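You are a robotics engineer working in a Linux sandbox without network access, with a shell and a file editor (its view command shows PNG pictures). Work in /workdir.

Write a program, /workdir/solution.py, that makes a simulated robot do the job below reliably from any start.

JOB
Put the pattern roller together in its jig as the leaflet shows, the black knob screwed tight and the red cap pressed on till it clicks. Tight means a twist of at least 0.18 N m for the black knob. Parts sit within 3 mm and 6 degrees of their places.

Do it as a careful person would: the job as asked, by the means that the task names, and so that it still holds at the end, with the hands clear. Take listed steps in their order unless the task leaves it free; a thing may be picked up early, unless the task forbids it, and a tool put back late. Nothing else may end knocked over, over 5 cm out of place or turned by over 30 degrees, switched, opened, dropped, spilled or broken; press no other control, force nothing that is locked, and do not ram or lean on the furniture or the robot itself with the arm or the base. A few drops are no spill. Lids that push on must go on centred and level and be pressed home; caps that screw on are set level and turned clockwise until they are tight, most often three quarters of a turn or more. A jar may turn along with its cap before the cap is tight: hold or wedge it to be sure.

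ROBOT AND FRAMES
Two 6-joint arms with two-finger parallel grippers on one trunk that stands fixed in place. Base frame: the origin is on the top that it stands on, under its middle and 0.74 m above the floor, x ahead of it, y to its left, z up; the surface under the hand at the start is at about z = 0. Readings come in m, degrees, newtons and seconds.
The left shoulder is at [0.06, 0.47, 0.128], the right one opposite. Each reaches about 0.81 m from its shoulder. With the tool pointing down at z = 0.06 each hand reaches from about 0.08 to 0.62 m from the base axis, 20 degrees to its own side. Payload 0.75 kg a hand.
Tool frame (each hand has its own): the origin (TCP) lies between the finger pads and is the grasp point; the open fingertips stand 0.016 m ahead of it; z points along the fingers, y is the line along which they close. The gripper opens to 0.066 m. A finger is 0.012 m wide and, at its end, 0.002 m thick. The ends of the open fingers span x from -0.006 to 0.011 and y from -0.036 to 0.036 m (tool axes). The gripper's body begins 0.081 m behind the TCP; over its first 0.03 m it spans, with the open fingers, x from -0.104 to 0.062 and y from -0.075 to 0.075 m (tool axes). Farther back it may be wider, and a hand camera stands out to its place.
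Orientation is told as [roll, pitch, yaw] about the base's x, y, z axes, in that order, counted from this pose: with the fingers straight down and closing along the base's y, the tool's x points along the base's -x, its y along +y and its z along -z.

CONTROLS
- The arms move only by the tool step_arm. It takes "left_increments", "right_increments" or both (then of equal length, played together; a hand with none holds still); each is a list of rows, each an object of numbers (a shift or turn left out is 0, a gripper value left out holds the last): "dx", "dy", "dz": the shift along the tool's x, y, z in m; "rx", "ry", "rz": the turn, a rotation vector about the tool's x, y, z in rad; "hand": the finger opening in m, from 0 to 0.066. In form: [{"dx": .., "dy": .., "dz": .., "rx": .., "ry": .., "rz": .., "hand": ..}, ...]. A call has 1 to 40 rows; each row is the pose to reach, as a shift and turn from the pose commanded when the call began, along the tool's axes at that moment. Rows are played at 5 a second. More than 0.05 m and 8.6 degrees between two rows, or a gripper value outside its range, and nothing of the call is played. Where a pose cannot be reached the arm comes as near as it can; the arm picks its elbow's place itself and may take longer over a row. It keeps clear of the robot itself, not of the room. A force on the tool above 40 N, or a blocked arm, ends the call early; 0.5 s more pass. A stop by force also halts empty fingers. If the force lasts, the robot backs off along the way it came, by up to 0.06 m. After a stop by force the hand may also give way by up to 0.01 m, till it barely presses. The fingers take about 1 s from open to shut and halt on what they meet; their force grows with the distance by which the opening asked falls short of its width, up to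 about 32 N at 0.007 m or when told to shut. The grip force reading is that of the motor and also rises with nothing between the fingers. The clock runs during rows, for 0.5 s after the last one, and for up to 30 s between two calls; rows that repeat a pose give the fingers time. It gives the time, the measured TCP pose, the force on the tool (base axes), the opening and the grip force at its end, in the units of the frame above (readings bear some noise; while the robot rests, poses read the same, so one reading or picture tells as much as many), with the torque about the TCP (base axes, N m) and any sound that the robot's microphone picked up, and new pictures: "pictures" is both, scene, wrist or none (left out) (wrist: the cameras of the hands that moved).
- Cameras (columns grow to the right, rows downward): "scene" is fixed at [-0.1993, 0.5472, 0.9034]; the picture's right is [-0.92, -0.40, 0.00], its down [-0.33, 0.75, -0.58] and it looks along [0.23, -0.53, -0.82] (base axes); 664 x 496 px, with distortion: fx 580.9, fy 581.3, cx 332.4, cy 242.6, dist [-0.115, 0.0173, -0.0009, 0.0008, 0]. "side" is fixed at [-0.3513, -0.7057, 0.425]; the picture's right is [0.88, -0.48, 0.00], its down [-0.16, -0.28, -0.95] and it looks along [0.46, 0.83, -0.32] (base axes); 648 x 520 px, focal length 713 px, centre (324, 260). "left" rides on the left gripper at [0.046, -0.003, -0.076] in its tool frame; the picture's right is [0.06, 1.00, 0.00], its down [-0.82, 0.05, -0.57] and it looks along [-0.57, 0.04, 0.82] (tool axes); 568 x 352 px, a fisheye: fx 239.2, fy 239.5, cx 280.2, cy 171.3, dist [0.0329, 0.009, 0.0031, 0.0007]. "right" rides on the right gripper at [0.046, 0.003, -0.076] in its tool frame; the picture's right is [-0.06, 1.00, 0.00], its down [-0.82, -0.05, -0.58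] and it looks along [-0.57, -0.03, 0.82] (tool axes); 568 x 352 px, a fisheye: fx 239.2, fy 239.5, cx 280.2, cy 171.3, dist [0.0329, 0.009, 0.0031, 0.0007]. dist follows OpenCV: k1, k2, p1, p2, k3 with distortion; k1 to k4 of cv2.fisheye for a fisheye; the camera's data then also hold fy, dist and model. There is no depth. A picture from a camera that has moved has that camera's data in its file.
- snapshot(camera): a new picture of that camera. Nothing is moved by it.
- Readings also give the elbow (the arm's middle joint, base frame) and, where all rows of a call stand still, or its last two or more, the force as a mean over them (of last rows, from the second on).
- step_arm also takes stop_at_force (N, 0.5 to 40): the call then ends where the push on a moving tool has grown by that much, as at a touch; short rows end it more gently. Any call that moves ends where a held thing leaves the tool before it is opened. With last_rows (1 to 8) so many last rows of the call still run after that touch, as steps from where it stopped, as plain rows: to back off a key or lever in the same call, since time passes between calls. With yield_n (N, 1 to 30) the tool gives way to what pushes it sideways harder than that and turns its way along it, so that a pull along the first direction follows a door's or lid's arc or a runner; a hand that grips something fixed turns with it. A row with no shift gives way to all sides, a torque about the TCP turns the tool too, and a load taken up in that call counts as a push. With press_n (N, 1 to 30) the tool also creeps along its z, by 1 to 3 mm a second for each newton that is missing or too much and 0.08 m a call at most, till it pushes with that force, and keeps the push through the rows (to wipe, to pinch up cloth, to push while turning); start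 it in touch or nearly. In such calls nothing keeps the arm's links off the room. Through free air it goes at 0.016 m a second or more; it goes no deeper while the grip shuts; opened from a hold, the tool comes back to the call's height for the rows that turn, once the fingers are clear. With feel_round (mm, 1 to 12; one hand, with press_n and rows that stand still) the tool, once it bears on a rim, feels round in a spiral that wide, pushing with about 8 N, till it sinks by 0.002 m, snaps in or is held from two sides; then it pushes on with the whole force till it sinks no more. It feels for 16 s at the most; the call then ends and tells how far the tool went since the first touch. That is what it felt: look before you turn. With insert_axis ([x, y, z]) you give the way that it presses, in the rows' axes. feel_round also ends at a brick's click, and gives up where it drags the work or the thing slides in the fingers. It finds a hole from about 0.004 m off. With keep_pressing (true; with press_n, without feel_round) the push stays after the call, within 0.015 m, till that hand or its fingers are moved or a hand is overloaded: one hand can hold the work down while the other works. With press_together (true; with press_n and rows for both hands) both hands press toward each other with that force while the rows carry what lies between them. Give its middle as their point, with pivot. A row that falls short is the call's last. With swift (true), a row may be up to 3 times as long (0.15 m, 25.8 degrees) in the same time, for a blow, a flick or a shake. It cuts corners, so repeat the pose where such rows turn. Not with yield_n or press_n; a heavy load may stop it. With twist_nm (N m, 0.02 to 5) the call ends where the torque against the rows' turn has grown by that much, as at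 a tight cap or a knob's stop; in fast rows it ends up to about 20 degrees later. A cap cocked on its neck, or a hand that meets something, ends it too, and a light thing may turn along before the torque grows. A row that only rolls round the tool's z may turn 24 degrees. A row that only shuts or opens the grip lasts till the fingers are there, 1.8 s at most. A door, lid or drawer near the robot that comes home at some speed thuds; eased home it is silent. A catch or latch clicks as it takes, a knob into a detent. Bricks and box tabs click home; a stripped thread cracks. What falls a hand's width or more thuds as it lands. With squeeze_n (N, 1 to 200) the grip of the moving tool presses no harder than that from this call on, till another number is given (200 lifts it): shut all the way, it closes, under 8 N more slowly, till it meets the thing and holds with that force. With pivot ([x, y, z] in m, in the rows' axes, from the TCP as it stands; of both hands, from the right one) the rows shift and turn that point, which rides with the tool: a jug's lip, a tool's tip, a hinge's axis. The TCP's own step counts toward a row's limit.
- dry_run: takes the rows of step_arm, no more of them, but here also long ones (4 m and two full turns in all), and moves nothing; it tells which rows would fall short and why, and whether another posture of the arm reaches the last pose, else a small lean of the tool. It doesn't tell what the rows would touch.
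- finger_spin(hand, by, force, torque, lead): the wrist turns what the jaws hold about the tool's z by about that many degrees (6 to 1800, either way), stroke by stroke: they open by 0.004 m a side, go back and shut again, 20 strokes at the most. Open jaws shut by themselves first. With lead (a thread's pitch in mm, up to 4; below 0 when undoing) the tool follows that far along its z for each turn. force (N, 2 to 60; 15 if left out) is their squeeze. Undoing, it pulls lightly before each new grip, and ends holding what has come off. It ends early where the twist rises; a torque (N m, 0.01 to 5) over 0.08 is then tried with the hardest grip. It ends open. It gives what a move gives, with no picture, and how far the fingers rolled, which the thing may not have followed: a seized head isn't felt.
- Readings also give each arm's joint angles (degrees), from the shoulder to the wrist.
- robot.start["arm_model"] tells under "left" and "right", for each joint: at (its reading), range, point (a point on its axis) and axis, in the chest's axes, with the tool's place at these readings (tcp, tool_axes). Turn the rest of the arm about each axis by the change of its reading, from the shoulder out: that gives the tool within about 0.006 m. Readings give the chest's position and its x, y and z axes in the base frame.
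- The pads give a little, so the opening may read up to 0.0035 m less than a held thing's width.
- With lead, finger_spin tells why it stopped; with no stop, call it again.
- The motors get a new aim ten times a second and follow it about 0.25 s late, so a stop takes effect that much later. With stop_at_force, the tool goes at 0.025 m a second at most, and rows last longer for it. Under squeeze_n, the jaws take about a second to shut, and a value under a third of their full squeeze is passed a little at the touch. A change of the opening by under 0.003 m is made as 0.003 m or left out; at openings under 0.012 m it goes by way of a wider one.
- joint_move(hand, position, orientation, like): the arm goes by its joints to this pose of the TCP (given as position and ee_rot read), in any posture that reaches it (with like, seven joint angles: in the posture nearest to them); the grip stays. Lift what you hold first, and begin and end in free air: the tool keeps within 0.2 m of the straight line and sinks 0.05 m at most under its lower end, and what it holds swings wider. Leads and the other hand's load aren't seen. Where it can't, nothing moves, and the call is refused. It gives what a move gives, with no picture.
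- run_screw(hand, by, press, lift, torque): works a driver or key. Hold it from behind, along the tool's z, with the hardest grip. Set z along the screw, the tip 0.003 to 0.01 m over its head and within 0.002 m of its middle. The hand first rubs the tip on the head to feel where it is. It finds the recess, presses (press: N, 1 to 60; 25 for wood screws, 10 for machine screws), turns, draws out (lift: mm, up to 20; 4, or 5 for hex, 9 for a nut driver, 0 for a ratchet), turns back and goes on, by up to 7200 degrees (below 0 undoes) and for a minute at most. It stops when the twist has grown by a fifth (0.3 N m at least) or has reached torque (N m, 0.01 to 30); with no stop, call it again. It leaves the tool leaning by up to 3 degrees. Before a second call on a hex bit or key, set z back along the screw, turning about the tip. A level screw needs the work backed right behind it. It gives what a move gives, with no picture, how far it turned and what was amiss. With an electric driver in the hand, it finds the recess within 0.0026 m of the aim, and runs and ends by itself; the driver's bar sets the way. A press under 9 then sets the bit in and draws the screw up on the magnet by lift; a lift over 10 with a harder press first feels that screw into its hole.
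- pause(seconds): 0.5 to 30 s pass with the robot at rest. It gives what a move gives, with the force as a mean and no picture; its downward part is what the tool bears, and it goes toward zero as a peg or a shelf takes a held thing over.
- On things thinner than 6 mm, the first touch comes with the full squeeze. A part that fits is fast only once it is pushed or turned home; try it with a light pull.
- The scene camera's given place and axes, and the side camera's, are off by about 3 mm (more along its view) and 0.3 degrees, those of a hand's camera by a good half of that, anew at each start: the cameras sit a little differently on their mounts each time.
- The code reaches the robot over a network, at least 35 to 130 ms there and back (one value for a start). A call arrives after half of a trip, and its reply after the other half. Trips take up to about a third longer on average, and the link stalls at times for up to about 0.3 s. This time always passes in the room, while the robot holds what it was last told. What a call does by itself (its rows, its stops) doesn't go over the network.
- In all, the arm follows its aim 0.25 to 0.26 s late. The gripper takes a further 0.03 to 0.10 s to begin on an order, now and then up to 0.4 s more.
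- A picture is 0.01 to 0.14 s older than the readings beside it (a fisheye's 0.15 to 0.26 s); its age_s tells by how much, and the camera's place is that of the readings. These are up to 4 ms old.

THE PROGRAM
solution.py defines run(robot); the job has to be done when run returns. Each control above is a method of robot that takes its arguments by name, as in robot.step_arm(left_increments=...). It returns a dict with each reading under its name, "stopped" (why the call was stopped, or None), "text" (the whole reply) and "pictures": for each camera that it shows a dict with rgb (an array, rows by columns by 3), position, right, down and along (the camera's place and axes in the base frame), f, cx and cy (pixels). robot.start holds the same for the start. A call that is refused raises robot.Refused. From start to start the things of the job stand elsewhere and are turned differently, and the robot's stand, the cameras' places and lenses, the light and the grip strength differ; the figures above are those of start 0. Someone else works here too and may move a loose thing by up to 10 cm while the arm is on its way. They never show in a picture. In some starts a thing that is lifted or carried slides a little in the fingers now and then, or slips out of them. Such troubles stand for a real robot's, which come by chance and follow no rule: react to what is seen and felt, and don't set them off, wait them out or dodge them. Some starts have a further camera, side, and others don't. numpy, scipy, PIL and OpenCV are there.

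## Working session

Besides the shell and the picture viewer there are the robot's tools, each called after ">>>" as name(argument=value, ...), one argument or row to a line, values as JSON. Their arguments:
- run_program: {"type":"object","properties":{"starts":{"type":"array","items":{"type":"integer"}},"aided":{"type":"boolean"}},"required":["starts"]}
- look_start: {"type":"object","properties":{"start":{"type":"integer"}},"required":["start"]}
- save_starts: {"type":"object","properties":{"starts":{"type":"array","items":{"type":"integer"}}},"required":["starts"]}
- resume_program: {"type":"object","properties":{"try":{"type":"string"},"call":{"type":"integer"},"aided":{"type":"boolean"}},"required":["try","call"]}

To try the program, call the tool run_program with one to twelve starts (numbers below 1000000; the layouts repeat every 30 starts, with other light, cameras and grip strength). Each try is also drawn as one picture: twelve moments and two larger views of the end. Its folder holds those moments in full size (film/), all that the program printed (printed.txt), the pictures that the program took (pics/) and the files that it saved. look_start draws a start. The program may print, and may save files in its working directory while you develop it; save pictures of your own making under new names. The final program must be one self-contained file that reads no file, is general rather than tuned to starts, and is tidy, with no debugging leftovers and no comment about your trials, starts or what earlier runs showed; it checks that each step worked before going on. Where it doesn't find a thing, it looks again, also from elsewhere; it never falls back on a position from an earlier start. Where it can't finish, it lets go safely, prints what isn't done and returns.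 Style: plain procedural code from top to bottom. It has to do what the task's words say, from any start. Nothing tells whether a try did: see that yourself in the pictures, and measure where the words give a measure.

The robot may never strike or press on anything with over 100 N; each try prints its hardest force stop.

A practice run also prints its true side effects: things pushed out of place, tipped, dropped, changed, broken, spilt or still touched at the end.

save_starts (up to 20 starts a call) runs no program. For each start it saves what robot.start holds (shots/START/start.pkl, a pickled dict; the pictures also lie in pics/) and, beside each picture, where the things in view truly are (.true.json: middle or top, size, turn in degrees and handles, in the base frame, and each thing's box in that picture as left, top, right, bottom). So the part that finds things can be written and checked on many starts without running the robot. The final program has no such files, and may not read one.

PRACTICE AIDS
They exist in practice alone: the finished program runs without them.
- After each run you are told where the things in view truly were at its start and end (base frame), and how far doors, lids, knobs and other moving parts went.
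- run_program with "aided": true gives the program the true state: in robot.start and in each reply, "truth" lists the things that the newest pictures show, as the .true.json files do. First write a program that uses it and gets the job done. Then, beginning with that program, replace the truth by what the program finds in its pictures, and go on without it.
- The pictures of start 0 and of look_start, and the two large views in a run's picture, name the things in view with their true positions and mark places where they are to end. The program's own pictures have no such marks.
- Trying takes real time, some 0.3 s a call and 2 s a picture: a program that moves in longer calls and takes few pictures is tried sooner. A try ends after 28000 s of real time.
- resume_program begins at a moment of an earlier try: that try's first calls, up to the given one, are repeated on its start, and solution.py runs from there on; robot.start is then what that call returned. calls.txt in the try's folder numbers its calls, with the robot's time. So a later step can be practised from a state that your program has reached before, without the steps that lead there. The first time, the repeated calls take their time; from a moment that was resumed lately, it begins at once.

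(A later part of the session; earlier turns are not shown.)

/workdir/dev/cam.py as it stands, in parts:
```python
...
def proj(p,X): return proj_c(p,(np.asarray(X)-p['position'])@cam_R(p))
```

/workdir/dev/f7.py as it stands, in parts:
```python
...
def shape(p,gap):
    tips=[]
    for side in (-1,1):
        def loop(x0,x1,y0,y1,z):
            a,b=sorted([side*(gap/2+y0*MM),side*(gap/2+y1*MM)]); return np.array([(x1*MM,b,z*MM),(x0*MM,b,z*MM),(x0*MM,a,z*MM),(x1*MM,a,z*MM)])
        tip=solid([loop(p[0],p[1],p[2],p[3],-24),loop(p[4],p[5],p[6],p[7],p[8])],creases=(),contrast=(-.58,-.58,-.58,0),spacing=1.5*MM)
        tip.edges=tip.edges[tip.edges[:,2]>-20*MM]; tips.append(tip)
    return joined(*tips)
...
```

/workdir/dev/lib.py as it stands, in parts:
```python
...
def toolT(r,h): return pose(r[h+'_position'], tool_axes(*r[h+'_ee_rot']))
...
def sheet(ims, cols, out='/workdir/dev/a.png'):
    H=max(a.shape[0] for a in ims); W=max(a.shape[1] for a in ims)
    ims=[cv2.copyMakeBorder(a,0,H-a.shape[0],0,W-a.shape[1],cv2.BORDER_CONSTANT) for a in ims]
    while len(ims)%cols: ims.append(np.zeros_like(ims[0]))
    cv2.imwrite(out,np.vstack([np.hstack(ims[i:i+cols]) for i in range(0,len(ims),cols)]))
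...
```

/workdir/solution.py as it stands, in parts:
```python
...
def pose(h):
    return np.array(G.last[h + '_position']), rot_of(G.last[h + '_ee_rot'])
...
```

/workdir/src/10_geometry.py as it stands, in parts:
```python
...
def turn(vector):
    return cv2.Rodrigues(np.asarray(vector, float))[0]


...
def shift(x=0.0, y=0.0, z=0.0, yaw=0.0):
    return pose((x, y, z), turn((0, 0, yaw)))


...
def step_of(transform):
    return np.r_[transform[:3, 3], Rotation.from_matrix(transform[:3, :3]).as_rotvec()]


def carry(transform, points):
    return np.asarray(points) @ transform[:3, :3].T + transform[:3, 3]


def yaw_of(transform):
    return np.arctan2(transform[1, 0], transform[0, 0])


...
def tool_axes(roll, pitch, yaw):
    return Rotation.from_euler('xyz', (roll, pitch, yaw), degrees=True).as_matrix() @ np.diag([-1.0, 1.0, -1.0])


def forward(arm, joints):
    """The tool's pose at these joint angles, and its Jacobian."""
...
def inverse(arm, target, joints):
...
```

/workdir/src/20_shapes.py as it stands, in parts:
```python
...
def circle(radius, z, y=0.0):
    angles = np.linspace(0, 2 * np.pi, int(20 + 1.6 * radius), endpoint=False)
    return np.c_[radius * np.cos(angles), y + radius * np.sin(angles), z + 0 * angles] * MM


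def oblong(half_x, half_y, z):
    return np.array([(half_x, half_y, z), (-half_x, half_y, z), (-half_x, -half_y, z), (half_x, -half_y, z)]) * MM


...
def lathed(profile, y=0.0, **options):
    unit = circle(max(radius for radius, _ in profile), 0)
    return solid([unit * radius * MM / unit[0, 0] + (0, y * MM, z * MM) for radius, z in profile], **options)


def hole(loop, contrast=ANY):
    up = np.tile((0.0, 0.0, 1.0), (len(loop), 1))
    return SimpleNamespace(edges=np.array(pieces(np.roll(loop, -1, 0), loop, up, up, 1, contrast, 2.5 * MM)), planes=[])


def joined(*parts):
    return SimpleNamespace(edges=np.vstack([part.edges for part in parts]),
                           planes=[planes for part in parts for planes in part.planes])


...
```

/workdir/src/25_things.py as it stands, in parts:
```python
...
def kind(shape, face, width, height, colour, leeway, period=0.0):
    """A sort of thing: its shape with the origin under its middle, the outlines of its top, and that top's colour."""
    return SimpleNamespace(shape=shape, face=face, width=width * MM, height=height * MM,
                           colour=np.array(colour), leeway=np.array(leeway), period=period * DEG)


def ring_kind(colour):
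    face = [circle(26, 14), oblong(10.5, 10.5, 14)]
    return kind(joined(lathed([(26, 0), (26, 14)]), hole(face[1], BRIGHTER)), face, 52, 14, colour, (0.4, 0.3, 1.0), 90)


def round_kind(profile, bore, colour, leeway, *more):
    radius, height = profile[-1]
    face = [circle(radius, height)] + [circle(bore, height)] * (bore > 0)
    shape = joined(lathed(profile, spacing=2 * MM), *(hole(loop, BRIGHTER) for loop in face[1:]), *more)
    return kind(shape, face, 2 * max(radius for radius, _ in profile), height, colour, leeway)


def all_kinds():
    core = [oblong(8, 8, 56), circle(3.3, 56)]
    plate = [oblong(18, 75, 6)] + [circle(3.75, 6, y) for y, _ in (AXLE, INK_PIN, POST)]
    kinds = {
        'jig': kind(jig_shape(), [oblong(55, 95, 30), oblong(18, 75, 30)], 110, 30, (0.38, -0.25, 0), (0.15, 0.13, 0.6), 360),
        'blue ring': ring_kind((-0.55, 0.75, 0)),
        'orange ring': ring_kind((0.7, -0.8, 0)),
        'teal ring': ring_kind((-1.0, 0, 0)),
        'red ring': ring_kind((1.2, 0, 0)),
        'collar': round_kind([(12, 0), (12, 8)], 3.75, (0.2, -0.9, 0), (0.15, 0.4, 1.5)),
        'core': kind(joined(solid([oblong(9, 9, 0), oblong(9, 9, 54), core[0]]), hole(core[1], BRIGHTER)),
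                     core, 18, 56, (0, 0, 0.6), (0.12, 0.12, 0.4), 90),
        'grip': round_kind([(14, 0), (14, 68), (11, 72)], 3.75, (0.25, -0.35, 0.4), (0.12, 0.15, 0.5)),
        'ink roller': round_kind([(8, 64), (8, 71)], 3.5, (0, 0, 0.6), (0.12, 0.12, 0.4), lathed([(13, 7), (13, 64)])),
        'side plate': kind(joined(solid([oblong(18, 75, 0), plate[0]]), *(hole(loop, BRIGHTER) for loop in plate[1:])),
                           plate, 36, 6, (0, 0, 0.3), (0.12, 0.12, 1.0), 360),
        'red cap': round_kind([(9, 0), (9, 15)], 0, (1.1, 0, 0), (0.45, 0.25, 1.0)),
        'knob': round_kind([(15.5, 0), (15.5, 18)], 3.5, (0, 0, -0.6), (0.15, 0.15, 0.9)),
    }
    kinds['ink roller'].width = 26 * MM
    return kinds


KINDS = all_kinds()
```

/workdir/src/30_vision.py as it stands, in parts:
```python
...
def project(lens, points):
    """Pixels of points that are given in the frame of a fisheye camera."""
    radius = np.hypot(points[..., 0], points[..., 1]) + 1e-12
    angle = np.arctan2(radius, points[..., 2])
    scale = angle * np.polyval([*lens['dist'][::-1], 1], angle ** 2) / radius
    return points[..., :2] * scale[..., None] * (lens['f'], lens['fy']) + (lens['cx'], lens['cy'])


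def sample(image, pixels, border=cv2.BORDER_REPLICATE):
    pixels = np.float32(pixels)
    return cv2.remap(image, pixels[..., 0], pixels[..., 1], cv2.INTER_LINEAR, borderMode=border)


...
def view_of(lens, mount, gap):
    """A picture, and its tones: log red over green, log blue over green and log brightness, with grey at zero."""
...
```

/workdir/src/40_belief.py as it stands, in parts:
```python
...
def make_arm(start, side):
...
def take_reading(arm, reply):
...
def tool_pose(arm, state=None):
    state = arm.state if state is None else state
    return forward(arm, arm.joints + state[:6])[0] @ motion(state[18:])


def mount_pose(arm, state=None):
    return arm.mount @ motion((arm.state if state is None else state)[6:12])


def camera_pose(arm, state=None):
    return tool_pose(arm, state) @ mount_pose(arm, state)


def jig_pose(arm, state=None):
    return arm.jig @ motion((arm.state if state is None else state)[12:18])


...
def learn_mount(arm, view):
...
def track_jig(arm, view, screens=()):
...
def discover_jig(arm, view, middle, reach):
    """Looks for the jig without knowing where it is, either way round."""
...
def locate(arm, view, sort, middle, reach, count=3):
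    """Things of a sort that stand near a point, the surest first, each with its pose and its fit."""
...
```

View /workdir/dev/a.png

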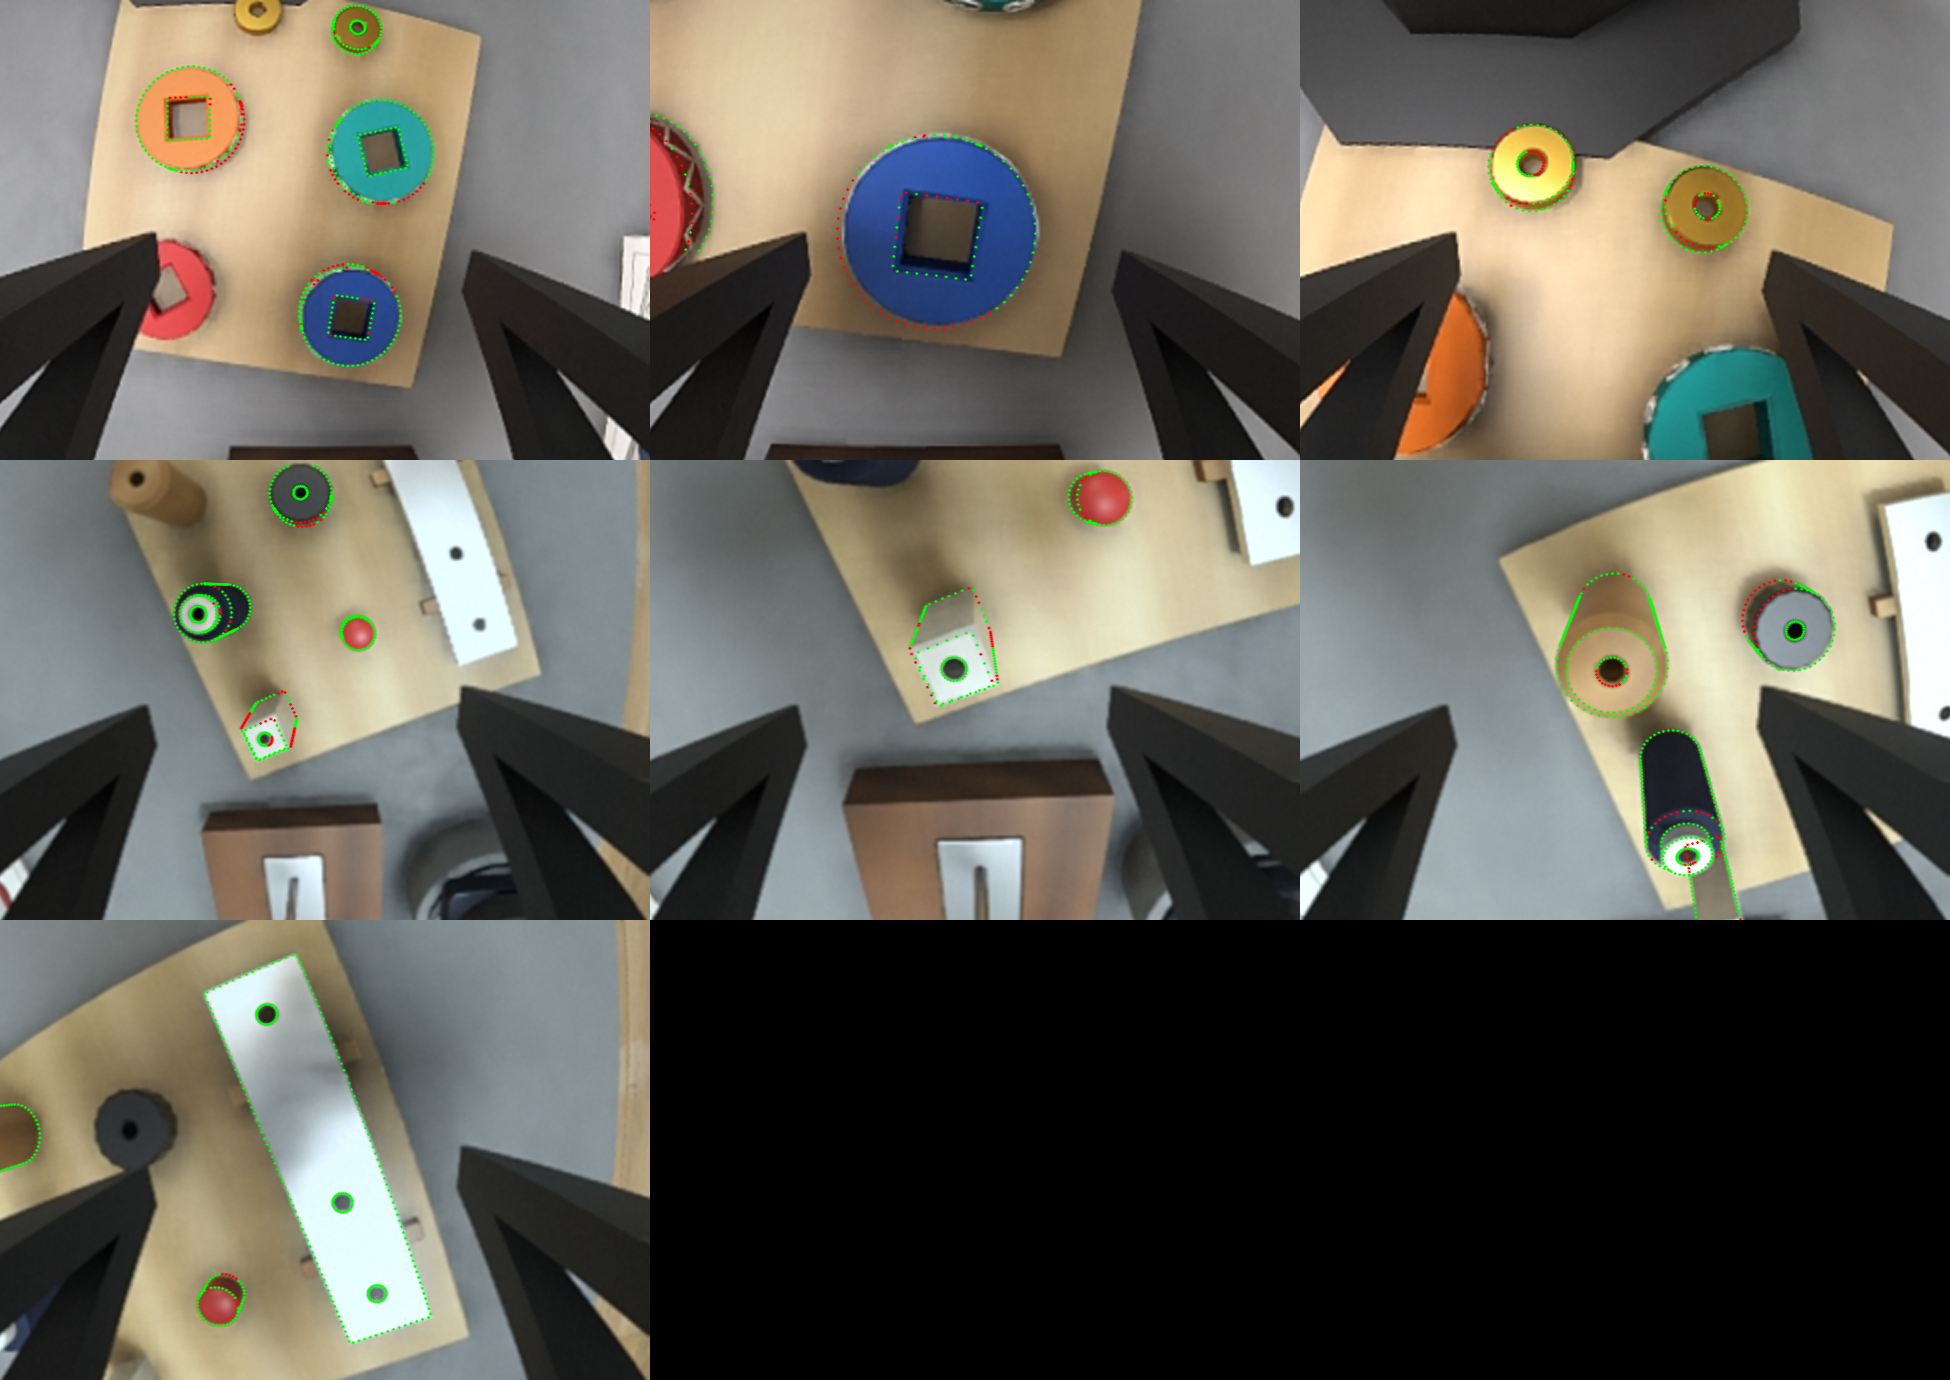

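```bash
cd /workdir; cat > dev/g3.py <<'EOF'
exec(open('/workdir/dev/lib.py').read())
import collections
V={(d,h,n):(r,arm) for d,h,n,r,arm in pickle.load(open('dev/views.pkl','rb'))}; F=pickle.load(open('dev/fits.pkl','rb'))
acc=collections.defaultdict(list)
for k,d,h,n,f in F:
    r,arm=V[d,h,n]; C=camera_pose(arm); s=KINDS[k]; W=C@f.pose; z0=.016 if k=='side plate' else .008
    top=carry(W,[0,0,s.height]); e=C[:3,3]; top=e+(top-e)*(z0+s.height-e[2])/(top[2]-e[2]); dist=norm(top-e)
    if dist>(.2 if k in('knob','grip','ink roller','red cap') else .175) or (e[2]-top[2])/dist<.85: continue
    half=max(s.width*.62,.012); g=np.linspace(-half,half,400); T=shift(*top,yaw_of(W))
    X=carry(T,np.dstack([*np.meshgrid(g,g),np.zeros((400,400))])+((0,.057,0) if k=='side plate' else 0))
    acc[k].append(sample(np.float32(r['pictures'][h]['rgb']),project(r['pictures'][h],carry(inv(C),X))))
ims=[]
for k,a in acc.items():
    m=np.mean(a,0); half=max(KINDS[k].width*.62,.012)*1000; g=np.linspace(-half,half,400); X,Y=np.meshgrid(g,g)
    R=np.hypot(X,Y); out=''
    for nm,Rr in (('r',R),)+((('sq',np.maximum(abs(X),abs(Y))),) if KINDS[k].period else ()):
        b=(Rr/.1).astype(int); prof=np.stack([np.bincount(b.ravel(),m[...,c].ravel())/np.maximum(np.bincount(b.ravel()),1) for c in range(3)],1)[:int(half*10)]
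        dd=norm(np.gradient(cv2.GaussianBlur(prof,(1,0),0,sigmaY=1.5),axis=0),axis=1); pk=[i for i in range(8,len(dd)-1) if dd[i]>dd[i-1] and dd[i]>=dd[i+1] and dd[i]>.8]
        out+=' %s: '%nm+' '.join('%.2f(%.1f)'%(i*.1+.05,dd[i]) for i in pk)
    print(k,len(a),out); ims.append(np.uint8(m[:,:,::-1]))
sheet(ims,4)
EOF
python dev/g3.py
```

```text
blue ring 8  r: 6.15(1.2) 6.95(1.2) 7.55(1.2) 9.55(2.0) 10.15(2.5) 10.85(2.6) 11.65(2.3) 12.45(1.6) 13.35(1.0) 25.35(3.8) sq: 0.95(4.4) 1.15(4.4) 1.75(4.4) 1.95(3.9) 2.25(4.1) 2.45(4.2) 3.05(4.3) 3.25(4.2) 3.85(4.3) 4.05(3.9) 4.35(4.1) 4.55(4.0) 5.15(4.8) 5.35(3.0) 5.95(4.4) 6.15(2.4) 6.45(3.7) 6.65(2.5) 7.25(3.6) 7.45(2.5) 8.05(2.3) 8.25(4.0) 8.55(2.0) 8.75(4.8) 9.35(2.8) 9.55(5.4) 9.85(2.5) 10.05(6.6) 10.65(3.9) 10.85(6.9) 11.45(5.1) 11.65(6.4) 11.95(5.3) 12.15(6.7) 12.75(6.3) 12.95(6.4) 13.55(6.4) 13.75(5.9) 14.05(5.9) 14.25(6.4) 14.85(6.4) 15.05(6.4) 15.65(6.4) 15.85(5.9) 16.15(5.9) 16.35(6.4) 16.95(6.4) 17.15(6.3) 17.75(6.4) 17.95(5.8) 18.25(5.9) 18.45(6.3) 19.05(6.4) 19.25(6.3) 19.85(6.4) 20.05(5.9) 20.35(5.8) 20.55(6.4) 21.15(6.3) 21.35(6.6) 21.95(6.3) 22.15(6.2) 22.45(5.8) 22.65(6.9) 23.25(6.4) 23.45(7.3) 24.05(6.5) 24.25(7.0) 24.55(6.0) 24.75(7.8) 25.35(6.9) 25.55(8.0) 26.15(7.5) 26.35(7.1) 26.65(6.8) 26.85(7.9) 27.45(7.5) 27.65(8.1) 28.25(7.7) 28.45(7.5) 28.75(7.3) 28.95(8.1) 29.55(8.1) 29.75(7.3) 30.05(7.4) 30.25(8.0) 30.85(7.9) 31.05(8.2) 31.65(7.9) 31.85(8.3)
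collar 16  r: 1.15(1.1) 4.35(8.6) 11.05(5.5) 12.85(2.0)
core 8  r: 3.15(23.9) 9.25(3.3) sq: 2.75(21.9) 7.95(4.5)
red cap 8  r: 2.65(2.4) 6.05(1.1) 8.75(6.6) 11.55(1.0)
grip 8  r: 3.25(10.4) 3.75(10.3) 11.05(4.3) 13.75(1.9)
knob 10  r: 3.85(5.9) 13.95(2.6) 15.55(5.3)
orange ring 1  r: 7.95(2.3) 8.45(2.4) 9.35(2.4) 10.15(2.5) 10.95(2.9) 11.65(2.8) 12.55(1.8) 13.35(1.3) 23.35(2.1) 24.15(2.1) 25.95(3.4) sq: 0.95(9.6) 1.15(9.3) 1.75(9.5) 1.95(8.5) 2.25(8.7) 2.45(9.3) 3.05(9.4) 3.25(9.2) 3.85(9.4) 4.05(8.4) 4.35(8.7) 4.55(8.9) 5.15(9.4) 5.35(8.7) 5.95(9.1) 6.15(7.8) 6.45(8.7) 6.65(7.9) 7.25(9.9) 7.45(6.5) 8.05(8.4) 8.25(6.9) 8.55(6.5) 8.75(8.7) 9.35(6.5) 9.55(9.4) 9.85(6.4) 10.05(10.7) 10.65(7.5) 10.85(12.1) 11.45(9.7) 11.65(10.5) 11.95(9.6) 12.15(11.1) 12.75(10.8) 12.95(11.1) 13.55(11.0) 13.75(10.1) 14.05(10.2) 14.25(10.9) 14.85(11.0) 15.05(10.8) 15.65(11.0) 15.85(9.9) 16.15(10.1) 16.35(10.7) 16.95(11.0) 17.15(10.3) 17.75(10.8) 17.95(9.4) 18.25(9.8) 18.45(10.4) 19.05(10.4) 19.25(10.5) 19.85(10.4) 20.05(9.7) 20.35(9.6) 20.55(10.6) 21.15(10.5) 21.35(10.6) 21.95(10.6) 22.15(9.8) 22.45(9.7) 22.65(10.6) 23.25(10.5) 23.45(10.7) 24.05(10.5) 24.25(10.2) 24.55(9.5) 24.75(11.4) 25.35(10.4) 25.55(11.9) 26.15(10.9) 26.35(11.1) 26.65(10.2) 26.85(12.1) 27.45(11.5) 27.65(12.1) 28.25(11.7) 28.45(11.2) 28.75(10.9) 28.95(12.2) 29.55(11.9) 29.75(11.3) 30.05(11.1) 30.25(12.3) 30.85(12.1) 31.05(12.2) 31.65(12.4) 31.85(11.8)
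```

View /workdir/dev/a.png

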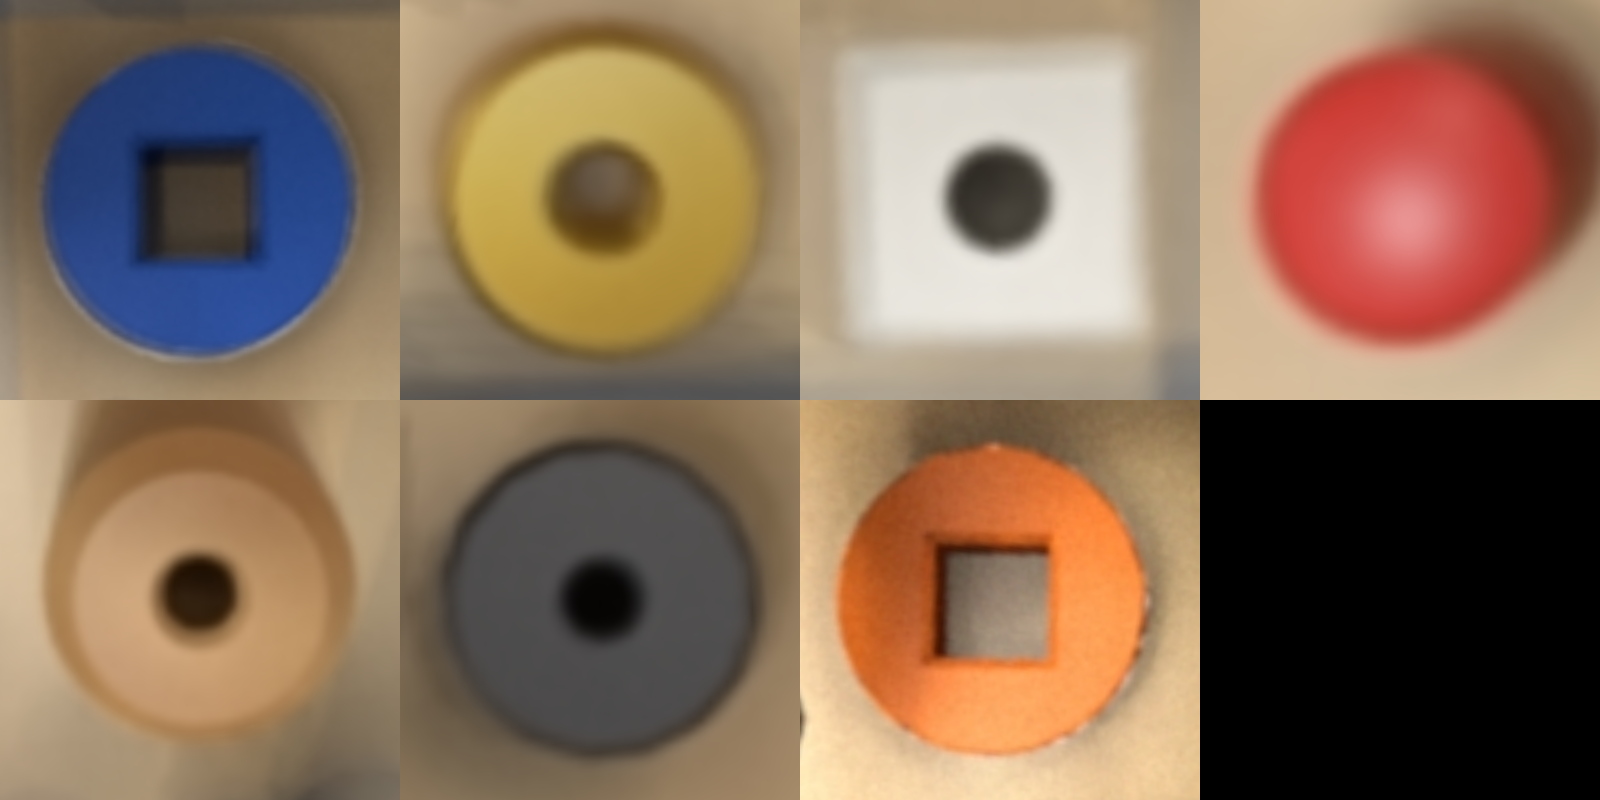

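```bash
cd /workdir; cat > dev/g4.py <<'EOF'
exec(open('/workdir/dev/lib.py').read())
sys.path.insert(0,'dev'); import cam
ims=[]
for s in range(30):
    r=pickle.load(open(f'shots/{s}/start.pkl','rb'))
    if 'side' not in r['pictures']: continue
    p=r['pictures']['side']
    for h in ('right','left'):
        T=toolT(r,h); e=carry(inv(T),p['position']); 
        if abs(e[1])/norm(e)<.8 or norm(e)>1.0: continue
        gx,gz=np.meshgrid(np.linspace(-.14,.12,520),np.linspace(-.22,.04,520))
        im=sample((255*(p['rgb']/255)**.55).astype(np.uint8),cam.proj(p,carry(T,np.dstack([gx,0*gx,gz]))),cv2.BORDER_CONSTANT)[:,:,::-1].copy()
        f=lambda x,z:(int((x+.14)*2000),int((z+.22)*2000))
        cv2.rectangle(im,f(-.104,-.111),f(.062,-.081),(0,0,255),1); cv2.circle(im,f(0,0),3,(0,255,0),-1); cv2.circle(im,f(.046,-.076),3,(255,255,0),-1)
        ims.append((-abs(e[1])/norm(e),im))
print(len(ims)); sheet([i for _,i in sorted(ims,key=lambda a:a[0])][:6],3)
EOF
python dev/g4.py
```

```text
15
```

View /workdir/dev/a.png

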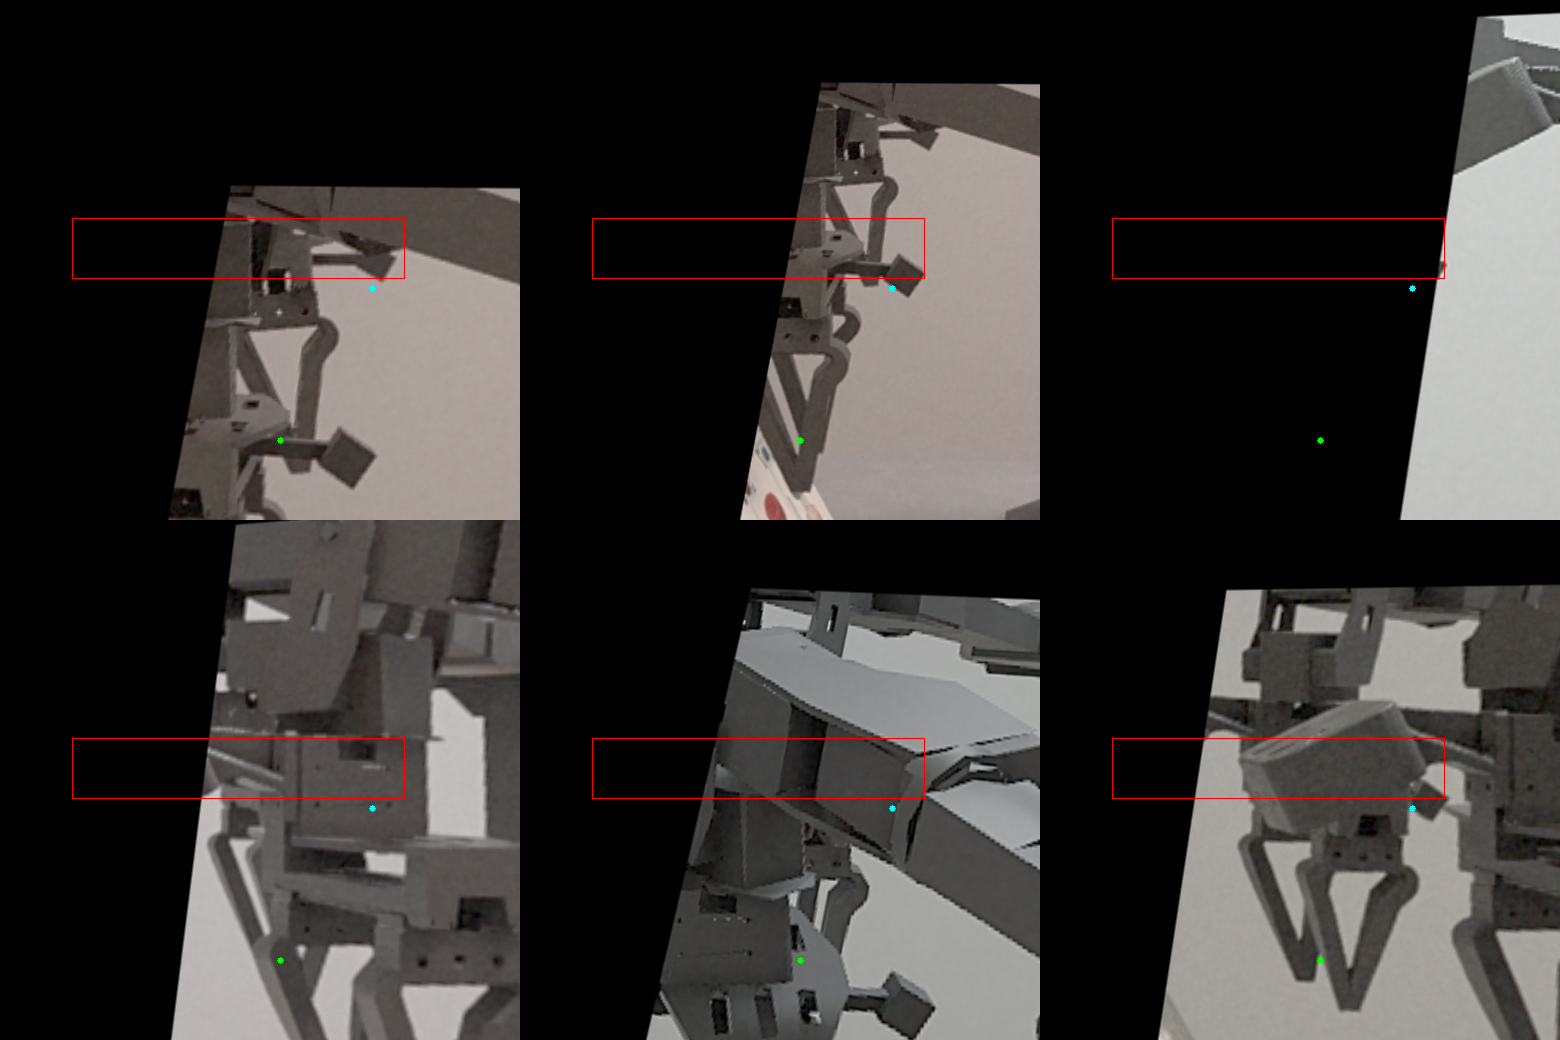

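```bash
cd /workdir; cat > dev/g4.py <<'EOF'
exec(open('/workdir/dev/lib.py').read())
sys.path.insert(0,'dev'); import cam
ims=[]
R=[pickle.load(open(f'shots/{s}/start.pkl','rb')) for s in range(30)]
for d in glob.glob('runs/00[4578]_start*'): R+=[r for _,_,r in pickle.load(open(d+'/log.pkl','rb'))[1:] if 'scene' in r.get('pictures',{})]
for r in R:
  for c in ('scene','side'):
    if c not in r['pictures']: continue
    p=r['pictures'][c]
    for h in ('right','left'):
        T=toolT(r,h); e=carry(inv(T),p['position']); 
        uv=cam.proj(p,carry(T,[(-.11,0,-.11),(0,0,0),(-.1,0,-.16)]))
        if (uv<0).any() or (uv>p['rgb'].shape[1::-1]).any(): continue
        gx,gz=np.meshgrid(np.linspace(-.14,.12,520),np.linspace(-.22,.04,520))
        im=sample((255*(p['rgb']/255)**.55).astype(np.uint8),cam.proj(p,carry(T,np.dstack([gx,0*gx,gz]))),cv2.BORDER_CONSTANT)[:,:,::-1].copy()
        f=lambda x,z:(int((x+.14)*2000),int((z+.22)*2000))
        cv2.rectangle(im,f(-.104,-.111),f(.062,-.081),(0,0,255),1); cv2.circle(im,f(0,0),3,(0,255,0),-1); cv2.circle(im,f(.046,-.076),3,(255,255,0),-1)
        ims.append((-abs(e[1])/norm(e),im))
ims.sort(key=lambda a:a[0]); print([round(a,2) for a,_ in ims[:6]]); sheet([i for _,i in ims][:6],3)
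EOF
python dev/g4.py
```

```text
[np.float64(-0.9), np.float64(-0.82), np.float64(-0.82), np.float64(-0.82), np.float64(-0.82), np.float64(-0.8)]
```

View /workdir/dev/a.png

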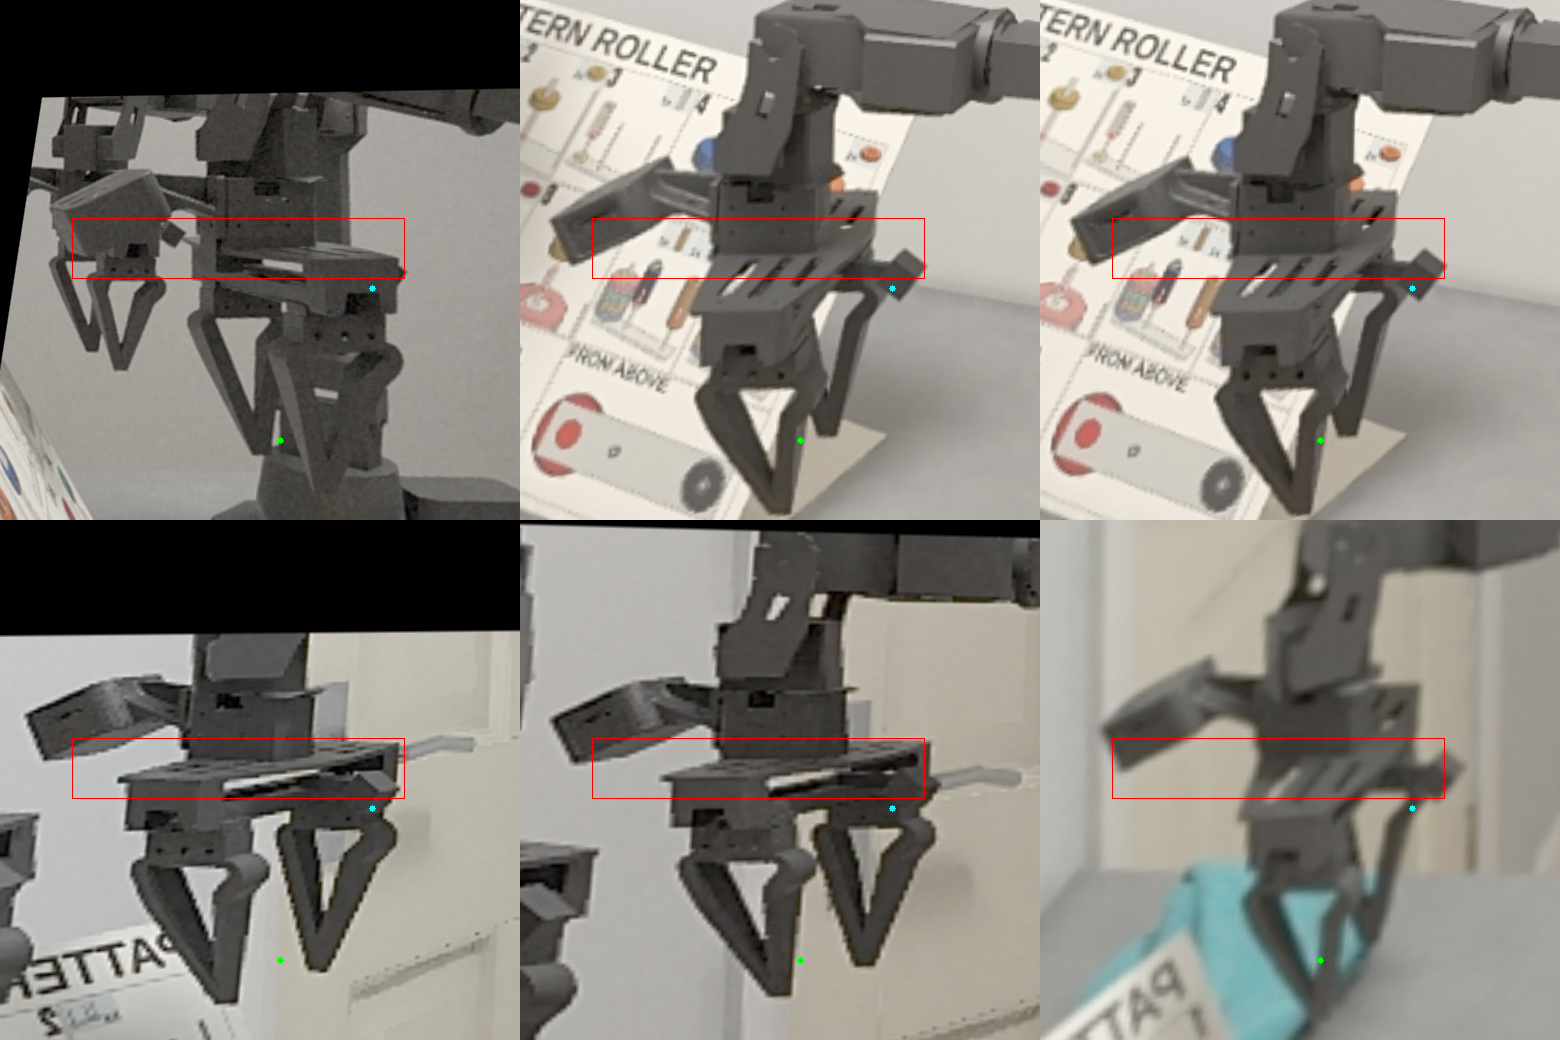

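```bash
cd /workdir
python - <<'EOF'
s=open('/workdir/src/25_things.py').read()
s=s.replace("""    face = [circle(26, 14), oblong(10.5, 10.5, 14)]
    return kind(joined(lathed([(26, 0), (26, 14)]), hole(face[1], BRIGHTER)), face, 52, 14, colour, (0.4, 0.3, 1.0), 90)""",
"""    face = [circle(25, 14), oblong(10.4, 10.4, 14)]
    body = lathed([(25.3, 0), (25, 14)])
    body.edges = body.edges[body.edges[:, 2] > 13.5 * MM]
    return kind(joined(body, hole(face[1], BRIGHTER)), face, 51, 14, colour, (0.3, 0.22, 0.8), 90)""")
s=s.replace("ring_kind((-0.55, 0.75, 0))","ring_kind((-0.45, 0.6, -0.5))").replace("ring_kind((0.7, -0.8, 0))","ring_kind((0.52, -0.58, 0))").replace("ring_kind((-1.0, 0, 0))","ring_kind((-1.1, 0, -0.3))").replace("ring_kind((1.2, 0, 0))","ring_kind((0.95, 0, -0.2))")
s=s.replace("round_kind([(12, 0), (12, 8)], 3.75, (0.2, -0.9, 0), (0.15, 0.4, 1.5))","round_kind([(11.9, 0), (11.9, 7.3), (11.3, 8)], 4.3, (0.2, -0.7, 0), (0.13, 0.27, 1.0))")
s=s.replace("[oblong(8, 8, 56), circle(3.3, 56)]","[oblong(7.8, 7.8, 56), circle(3.2, 56)]").replace("(0, 0, 0.6), (0.12, 0.12, 0.4)","(0.02, -0.04, 0.4), (0.1, 0.1, 0.4)")
s=s.replace("(0.25, -0.35, 0.4), (0.12, 0.15, 0.5)","(0.24, -0.34, 0.05), (0.1, 0.13, 0.5)").replace("(1.1, 0, 0), (0.45, 0.25, 1.0)","(0.8, -0.12, -0.2), (0.3, 0.18, 0.8)")
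s=s.replace("round_kind([(9, 0), (9, 15)]","round_kind([(9, 0), (9, 14)]").replace("round_kind([(15.5, 0), (15.5, 18)], 3.5,","round_kind([(15.5, 0), (15.5, 17), (14.6, 18)], 3.8,")
open('/workdir/src/25_things.py','w').write(s)
EOF
cat > src/50_motion.py <<'EOF'
# ---------------------------------------------------------------- moving
# Friction leaves each joint short of its command. Each arm keeps the command that it last gave and, for
# either way of each joint, the lead that the command needs; it learns these leads as it goes.

ROW_KEYS = ('dx', 'dy', 'dz', 'rx', 'ry', 'rz')


def call(arm, control, **options):
    reply = getattr(arm.robot, control)(**options)
    if arm.side + '_position' in reply:
        take_reading(arm, reply)
    return reply


def rows_for(arm, commands):
    back = inv(forward(arm, arm.command)[0])
    return [dict(zip(ROW_KEYS, map(float, step_of(back @ forward(arm, joints)[0])))) for joints in commands]


def play(arm, commands, hand=None, picture=False, **options):
    """Sends joint commands as rows and keeps track of the command. Gives the last reply."""
    for first in range(0, len(commands), 40):
        batch = commands[first:first + 40]
        rows = rows_for(arm, batch)
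        if hand is not None:
            rows = [dict(row, hand=float(hand)) for row in rows]
        wanted = 'wrist' if picture and first + 40 >= len(commands) else 'none'
        reply = call(arm, 'step_arm', pictures=wanted, **{arm.side + '_increments': rows}, **options)
        arm.command = batch[-1]
        if reply['stopped']:
            arm.command = arm.joints + arm.leads.mean(0)
            break
    return reply


def anchor(arm):
    """Gives the arm a known command at the place where it is. Only in free air."""
    joints = arm.joints + arm.leads.mean(0)
    where = forward(arm, joints)[0]
    angles = Rotation.from_matrix(where[:3, :3] @ np.diag([-1.0, 1.0, -1.0])).as_euler('xyz', degrees=True)
    like = np.insert(np.degrees(joints), 2, 0)
    call(arm, 'joint_move', hand=arm.side, position=where[:3, 3].tolist(), orientation=angles.tolist(), like=like.tolist())
    arm.command = joints


def joint_path(arm, targets, stride):
    """Joint readings along straight lines through true tool poses, easing in and out of each."""
    here, joints, path = forward(arm, arm.joints + arm.state[:6])[0], arm.joints + arm.state[:6], []
    for target in targets:
        way, swing = target[:3, 3] - here[:3, 3], step_of(inv(here) @ target)[3:]
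        length = max(norm(way) / stride, norm(swing) / (5.5 * DEG))
        count = int(np.ceil(length * 1.3)) + (length > 0.4)
        for share in np.arange(1, max(count, 1) + 1) / max(count, 1):
            share -= 0.3 * np.sin(2 * np.pi * share) / (2 * np.pi)
            joints = inverse(arm, pose(here[:3, 3] + share * way, here[:3, :3] @ turn(share * swing)), joints)
            path.append(joints - arm.state[:6])
        here = target
    return path


def move(arm, *targets, stride=0.03, free=True, rest=1, **options):
    """Moves the tool through true poses. free tells that nothing is touched, so the leads can be learnt."""
    start, reached, command, way, commands = arm.joints, arm.joints, arm.command, np.zeros(6), []
    for goal in joint_path(arm, targets, stride):
        going = np.abs(goal - reached) > 0.04 * DEG
        way = np.where(going, np.sign(goal - reached), way)
        reached = np.where(going, goal, reached)
        command = np.where(going, goal + np.where(way > 0, arm.leads[1], arm.leads[0]), command)
        commands.append(command)
    reply = play(arm, commands + [command] * (rest + bool(options.get('picture'))), **options)
    if free and not reply['stopped']:
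        far = min(1.0, norm(arm.joints - start) / (15 * DEG))
        for joint in np.flatnonzero(way):
            side = int(way[joint] > 0)
            change = np.clip(reached[joint] - arm.joints[joint], -0.8 * DEG, 0.8 * DEG) * (0.7 + 0.3 * far)
            arm.leads[side, joint] += change
            width = way[joint] * (arm.leads[side, joint] - arm.leads[1 - side, joint] - 0.5 * far * change)
            arm.leads[1 - side, joint] = arm.leads[side, joint] - way[joint] * np.clip(width, 0.05 * DEG, 2.5 * DEG)
    return reply


def miss_of(arm, target, point=(0, 0, 0)):
    """How far a point of the tool is from where it would be at the target, and by what angle the tool is off."""
    here = tool_pose(arm)
    return carry(here, point) - carry(target, point), norm(step_of(inv(target) @ here)[3:])


def settle(arm, target, point=(0, 0, 0), tolerance=0.4 * MM, tries=5):
    for _ in range(tries):
        offset, angle = miss_of(arm, target, point)
        if norm(offset * (1, 1, 0.5)) < tolerance and angle < 0.5 * DEG:
            return True
        move(arm, target)
    return False


def in_reach(arm, targets):
    """Whether the arm can take these true poses, one after the other."""
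    joints, commands = arm.joints + arm.state[:6], []
    for target in targets:
        joints = inverse(arm, target, joints)
        if norm(step_of(inv(target) @ forward(arm, joints)[0])) > 1e-4:
            return False
        commands.append(joints - arm.state[:6] + arm.leads.mean(0))
    try:
        reply = arm.robot.dry_run(**{arm.side + '_increments': rows_for(arm, commands)})
    except arm.robot.Refused:
        return False
    return 'short' not in reply['text']


def set_fingers(arm, gap, rows=2, **options):
    return play(arm, [arm.command] * rows, hand=gap, **options)


def look(arm, reply=None):
    """The hand camera's view: from a reply that holds one, else from a new picture."""
    if reply is None or arm.side not in reply.get('pictures', {}):
        reply = call(arm, 'snapshot', camera=arm.side)
    return view_of(reply['pictures'][arm.side], mount_pose(arm), arm.gap)


def hand_at(arm, position, pitch=0.0, swing=0.0):
    """A tool pose with the fingers down and the camera toward the arm's own side, leant and swung in degrees."""
    return pose(position, tool_axes(0, pitch, swing - 90 * arm.sign))


def ready_arm(robot, side):
    arm = make_arm(robot.start, side)
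    arm.robot, arm.sign = robot, 1 if side == 'left' else -1
    arm.leads = np.outer((-0.5, 0.5), (0.4, 0.7, 0.7, 0.2, 0.25, 0.4)) * DEG
    take_reading(arm, robot.start)
    learn_mount(arm, look(arm, robot.start))
    anchor(arm)
    return arm


EOF
cat > dev/hook.py <<'EOF'
# ---- development logging (not part of the final file)
import pickle, copy, time
LOG = []
U = np.array([1000, 1000, 1000, 57.3, 57.3, 57.3])
np.set_printoptions(suppress=True, linewidth=220, precision=2)
TRACE = open('trace.txt', 'w')
NCALL = [0]
def note(*a):
    print(NCALL[0], *a, file=TRACE, flush=True)
class Spy:
    def __init__(s, robot): s._r = robot; s.start = robot.start; s.Refused = robot.Refused; LOG.append(('start', None, robot.start))
    def __getattr__(s, name):
        def f(**kw):
            r = getattr(s._r, name)(**kw); NCALL[0] += 1
            LOG.append((name, kw, dict(r)))
            t = r['text']; extra = [l for l in t.split('\n') if not l.startswith(('time_s', 'left', 'right', 'chest', 'truth'))]
            if r.get('stopped') or (extra and name not in ('dry_run',) and not r.get('pictures')) or 'sound' in t: note('   TEXT', name, r.get('stopped'), extra)
            return r
        return f
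def dump():
    pickle.dump(LOG, open('log.pkl', 'wb'))
_move = move
def move(arm, *targets, **kw):
    r = _move(arm, *targets, **kw); o, a = miss_of(arm, targets[-1])
    note('move', arm.side, targets[-1][:3, 3] * 1000, 'miss', o * 1000, '%.2f' % (a / DEG), 'F', r[arm.side + '_contact_force'], 'lo', arm.leads[0] / DEG, 'hi', arm.leads[1] / DEG)
    return r
EOF
cat > dev/t1.py <<'EOF'
def calibrate(arm):
    s = arm.sign
    r = move(arm, hand_at(arm, (0.14, 0.03 + s * 0.08, 0.23), 5), picture=True)
    f = discover_jig(arm, look(arm, r), np.array([0.15, 0, 0]), 0.2); note('jig', f.share)
    c = jig_pose(arm)[:3, 3]
    for d, pitch, swing in (((0.02, s * 0.05, 0.19), 15, 30), ((0, s * 0.05, 0.2), -12, -30), ((0, s * 0.04, 0.165), 0, 0)):
        r = move(arm, hand_at(arm, c + d, pitch, swing), picture=True); f = track_jig(arm, look(arm, r)); note('track', f.share, f.count, arm.state[:6] / DEG, step_of(jig_pose(arm)) * U)

def run(robot):
    robot = Spy(robot)
    try:
        left, right = ready_arm(robot, 'left'), ready_arm(robot, 'right')
        note(LOG[-1][2]['text'])
        move(right, hand_at(right, (0.17, -0.24, 0.24)))
        move(left, hand_at(left, (0.17, 0.26, 0.24)))
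        calibrate(left)
        arm = left
        for d in ((0, .057, .15), (.002, .057, .15), (0, .059, .15), (0, .057, .14), (-.001, .056, .14), (0, .057, .13), (0, .057, .20)):
            T = hand_at(arm, jig_pose(arm)[:3, 3] + d); move(arm, T); settle(arm, T, tolerance=.3 * MM)
        r = move(arm, hand_at(arm, (0.11, 0.27, 0.16), 15), picture=True); v = look(arm, r)
        found = locate(arm, v, KINDS['collar'], (0.1, 0.3, BOARD), 0.13)
        note([(t.pose[:3, 3] * 1000, round(t.merit, 2)) for t in found])
        for t in found[:2]:
            for pitch in (0, 10, 20, 25, 30, 35, 40):
                ok = []
                for swing in (-30, -15, 0, 15, 30, 45):
                    T = hand_at(arm, (0, 0, 0), pitch, swing); T[:3, 3] = (*t.pose[:2, 3], BOARD + 4.5 * MM) - T[:3, :3] @ (3.75 * MM, 0, 13 * MM)
                    if pitch == 0 and swing == -30: set_fingers(arm, .036)
                    ok.append(int(in_reach(arm, [T])))
                note(t.pose[:2, 3] * 1000, pitch, ok)
        note(LOG[-1][2]['text'])
    finally:
        dump()
EOF
cat > dev/build.sh <<'EOF'
#!/bin/sh
# build.sh testfile -> solution.py
cd /workdir; cat src/[0-8]*.py dev/hook.py "$1" > solution.py; python -c "import ast;ast.parse(open('solution.py').read())"
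EOF
chmod +x dev/build.sh; dev/build.sh dev/t1.py
```

```text
(no output)
```

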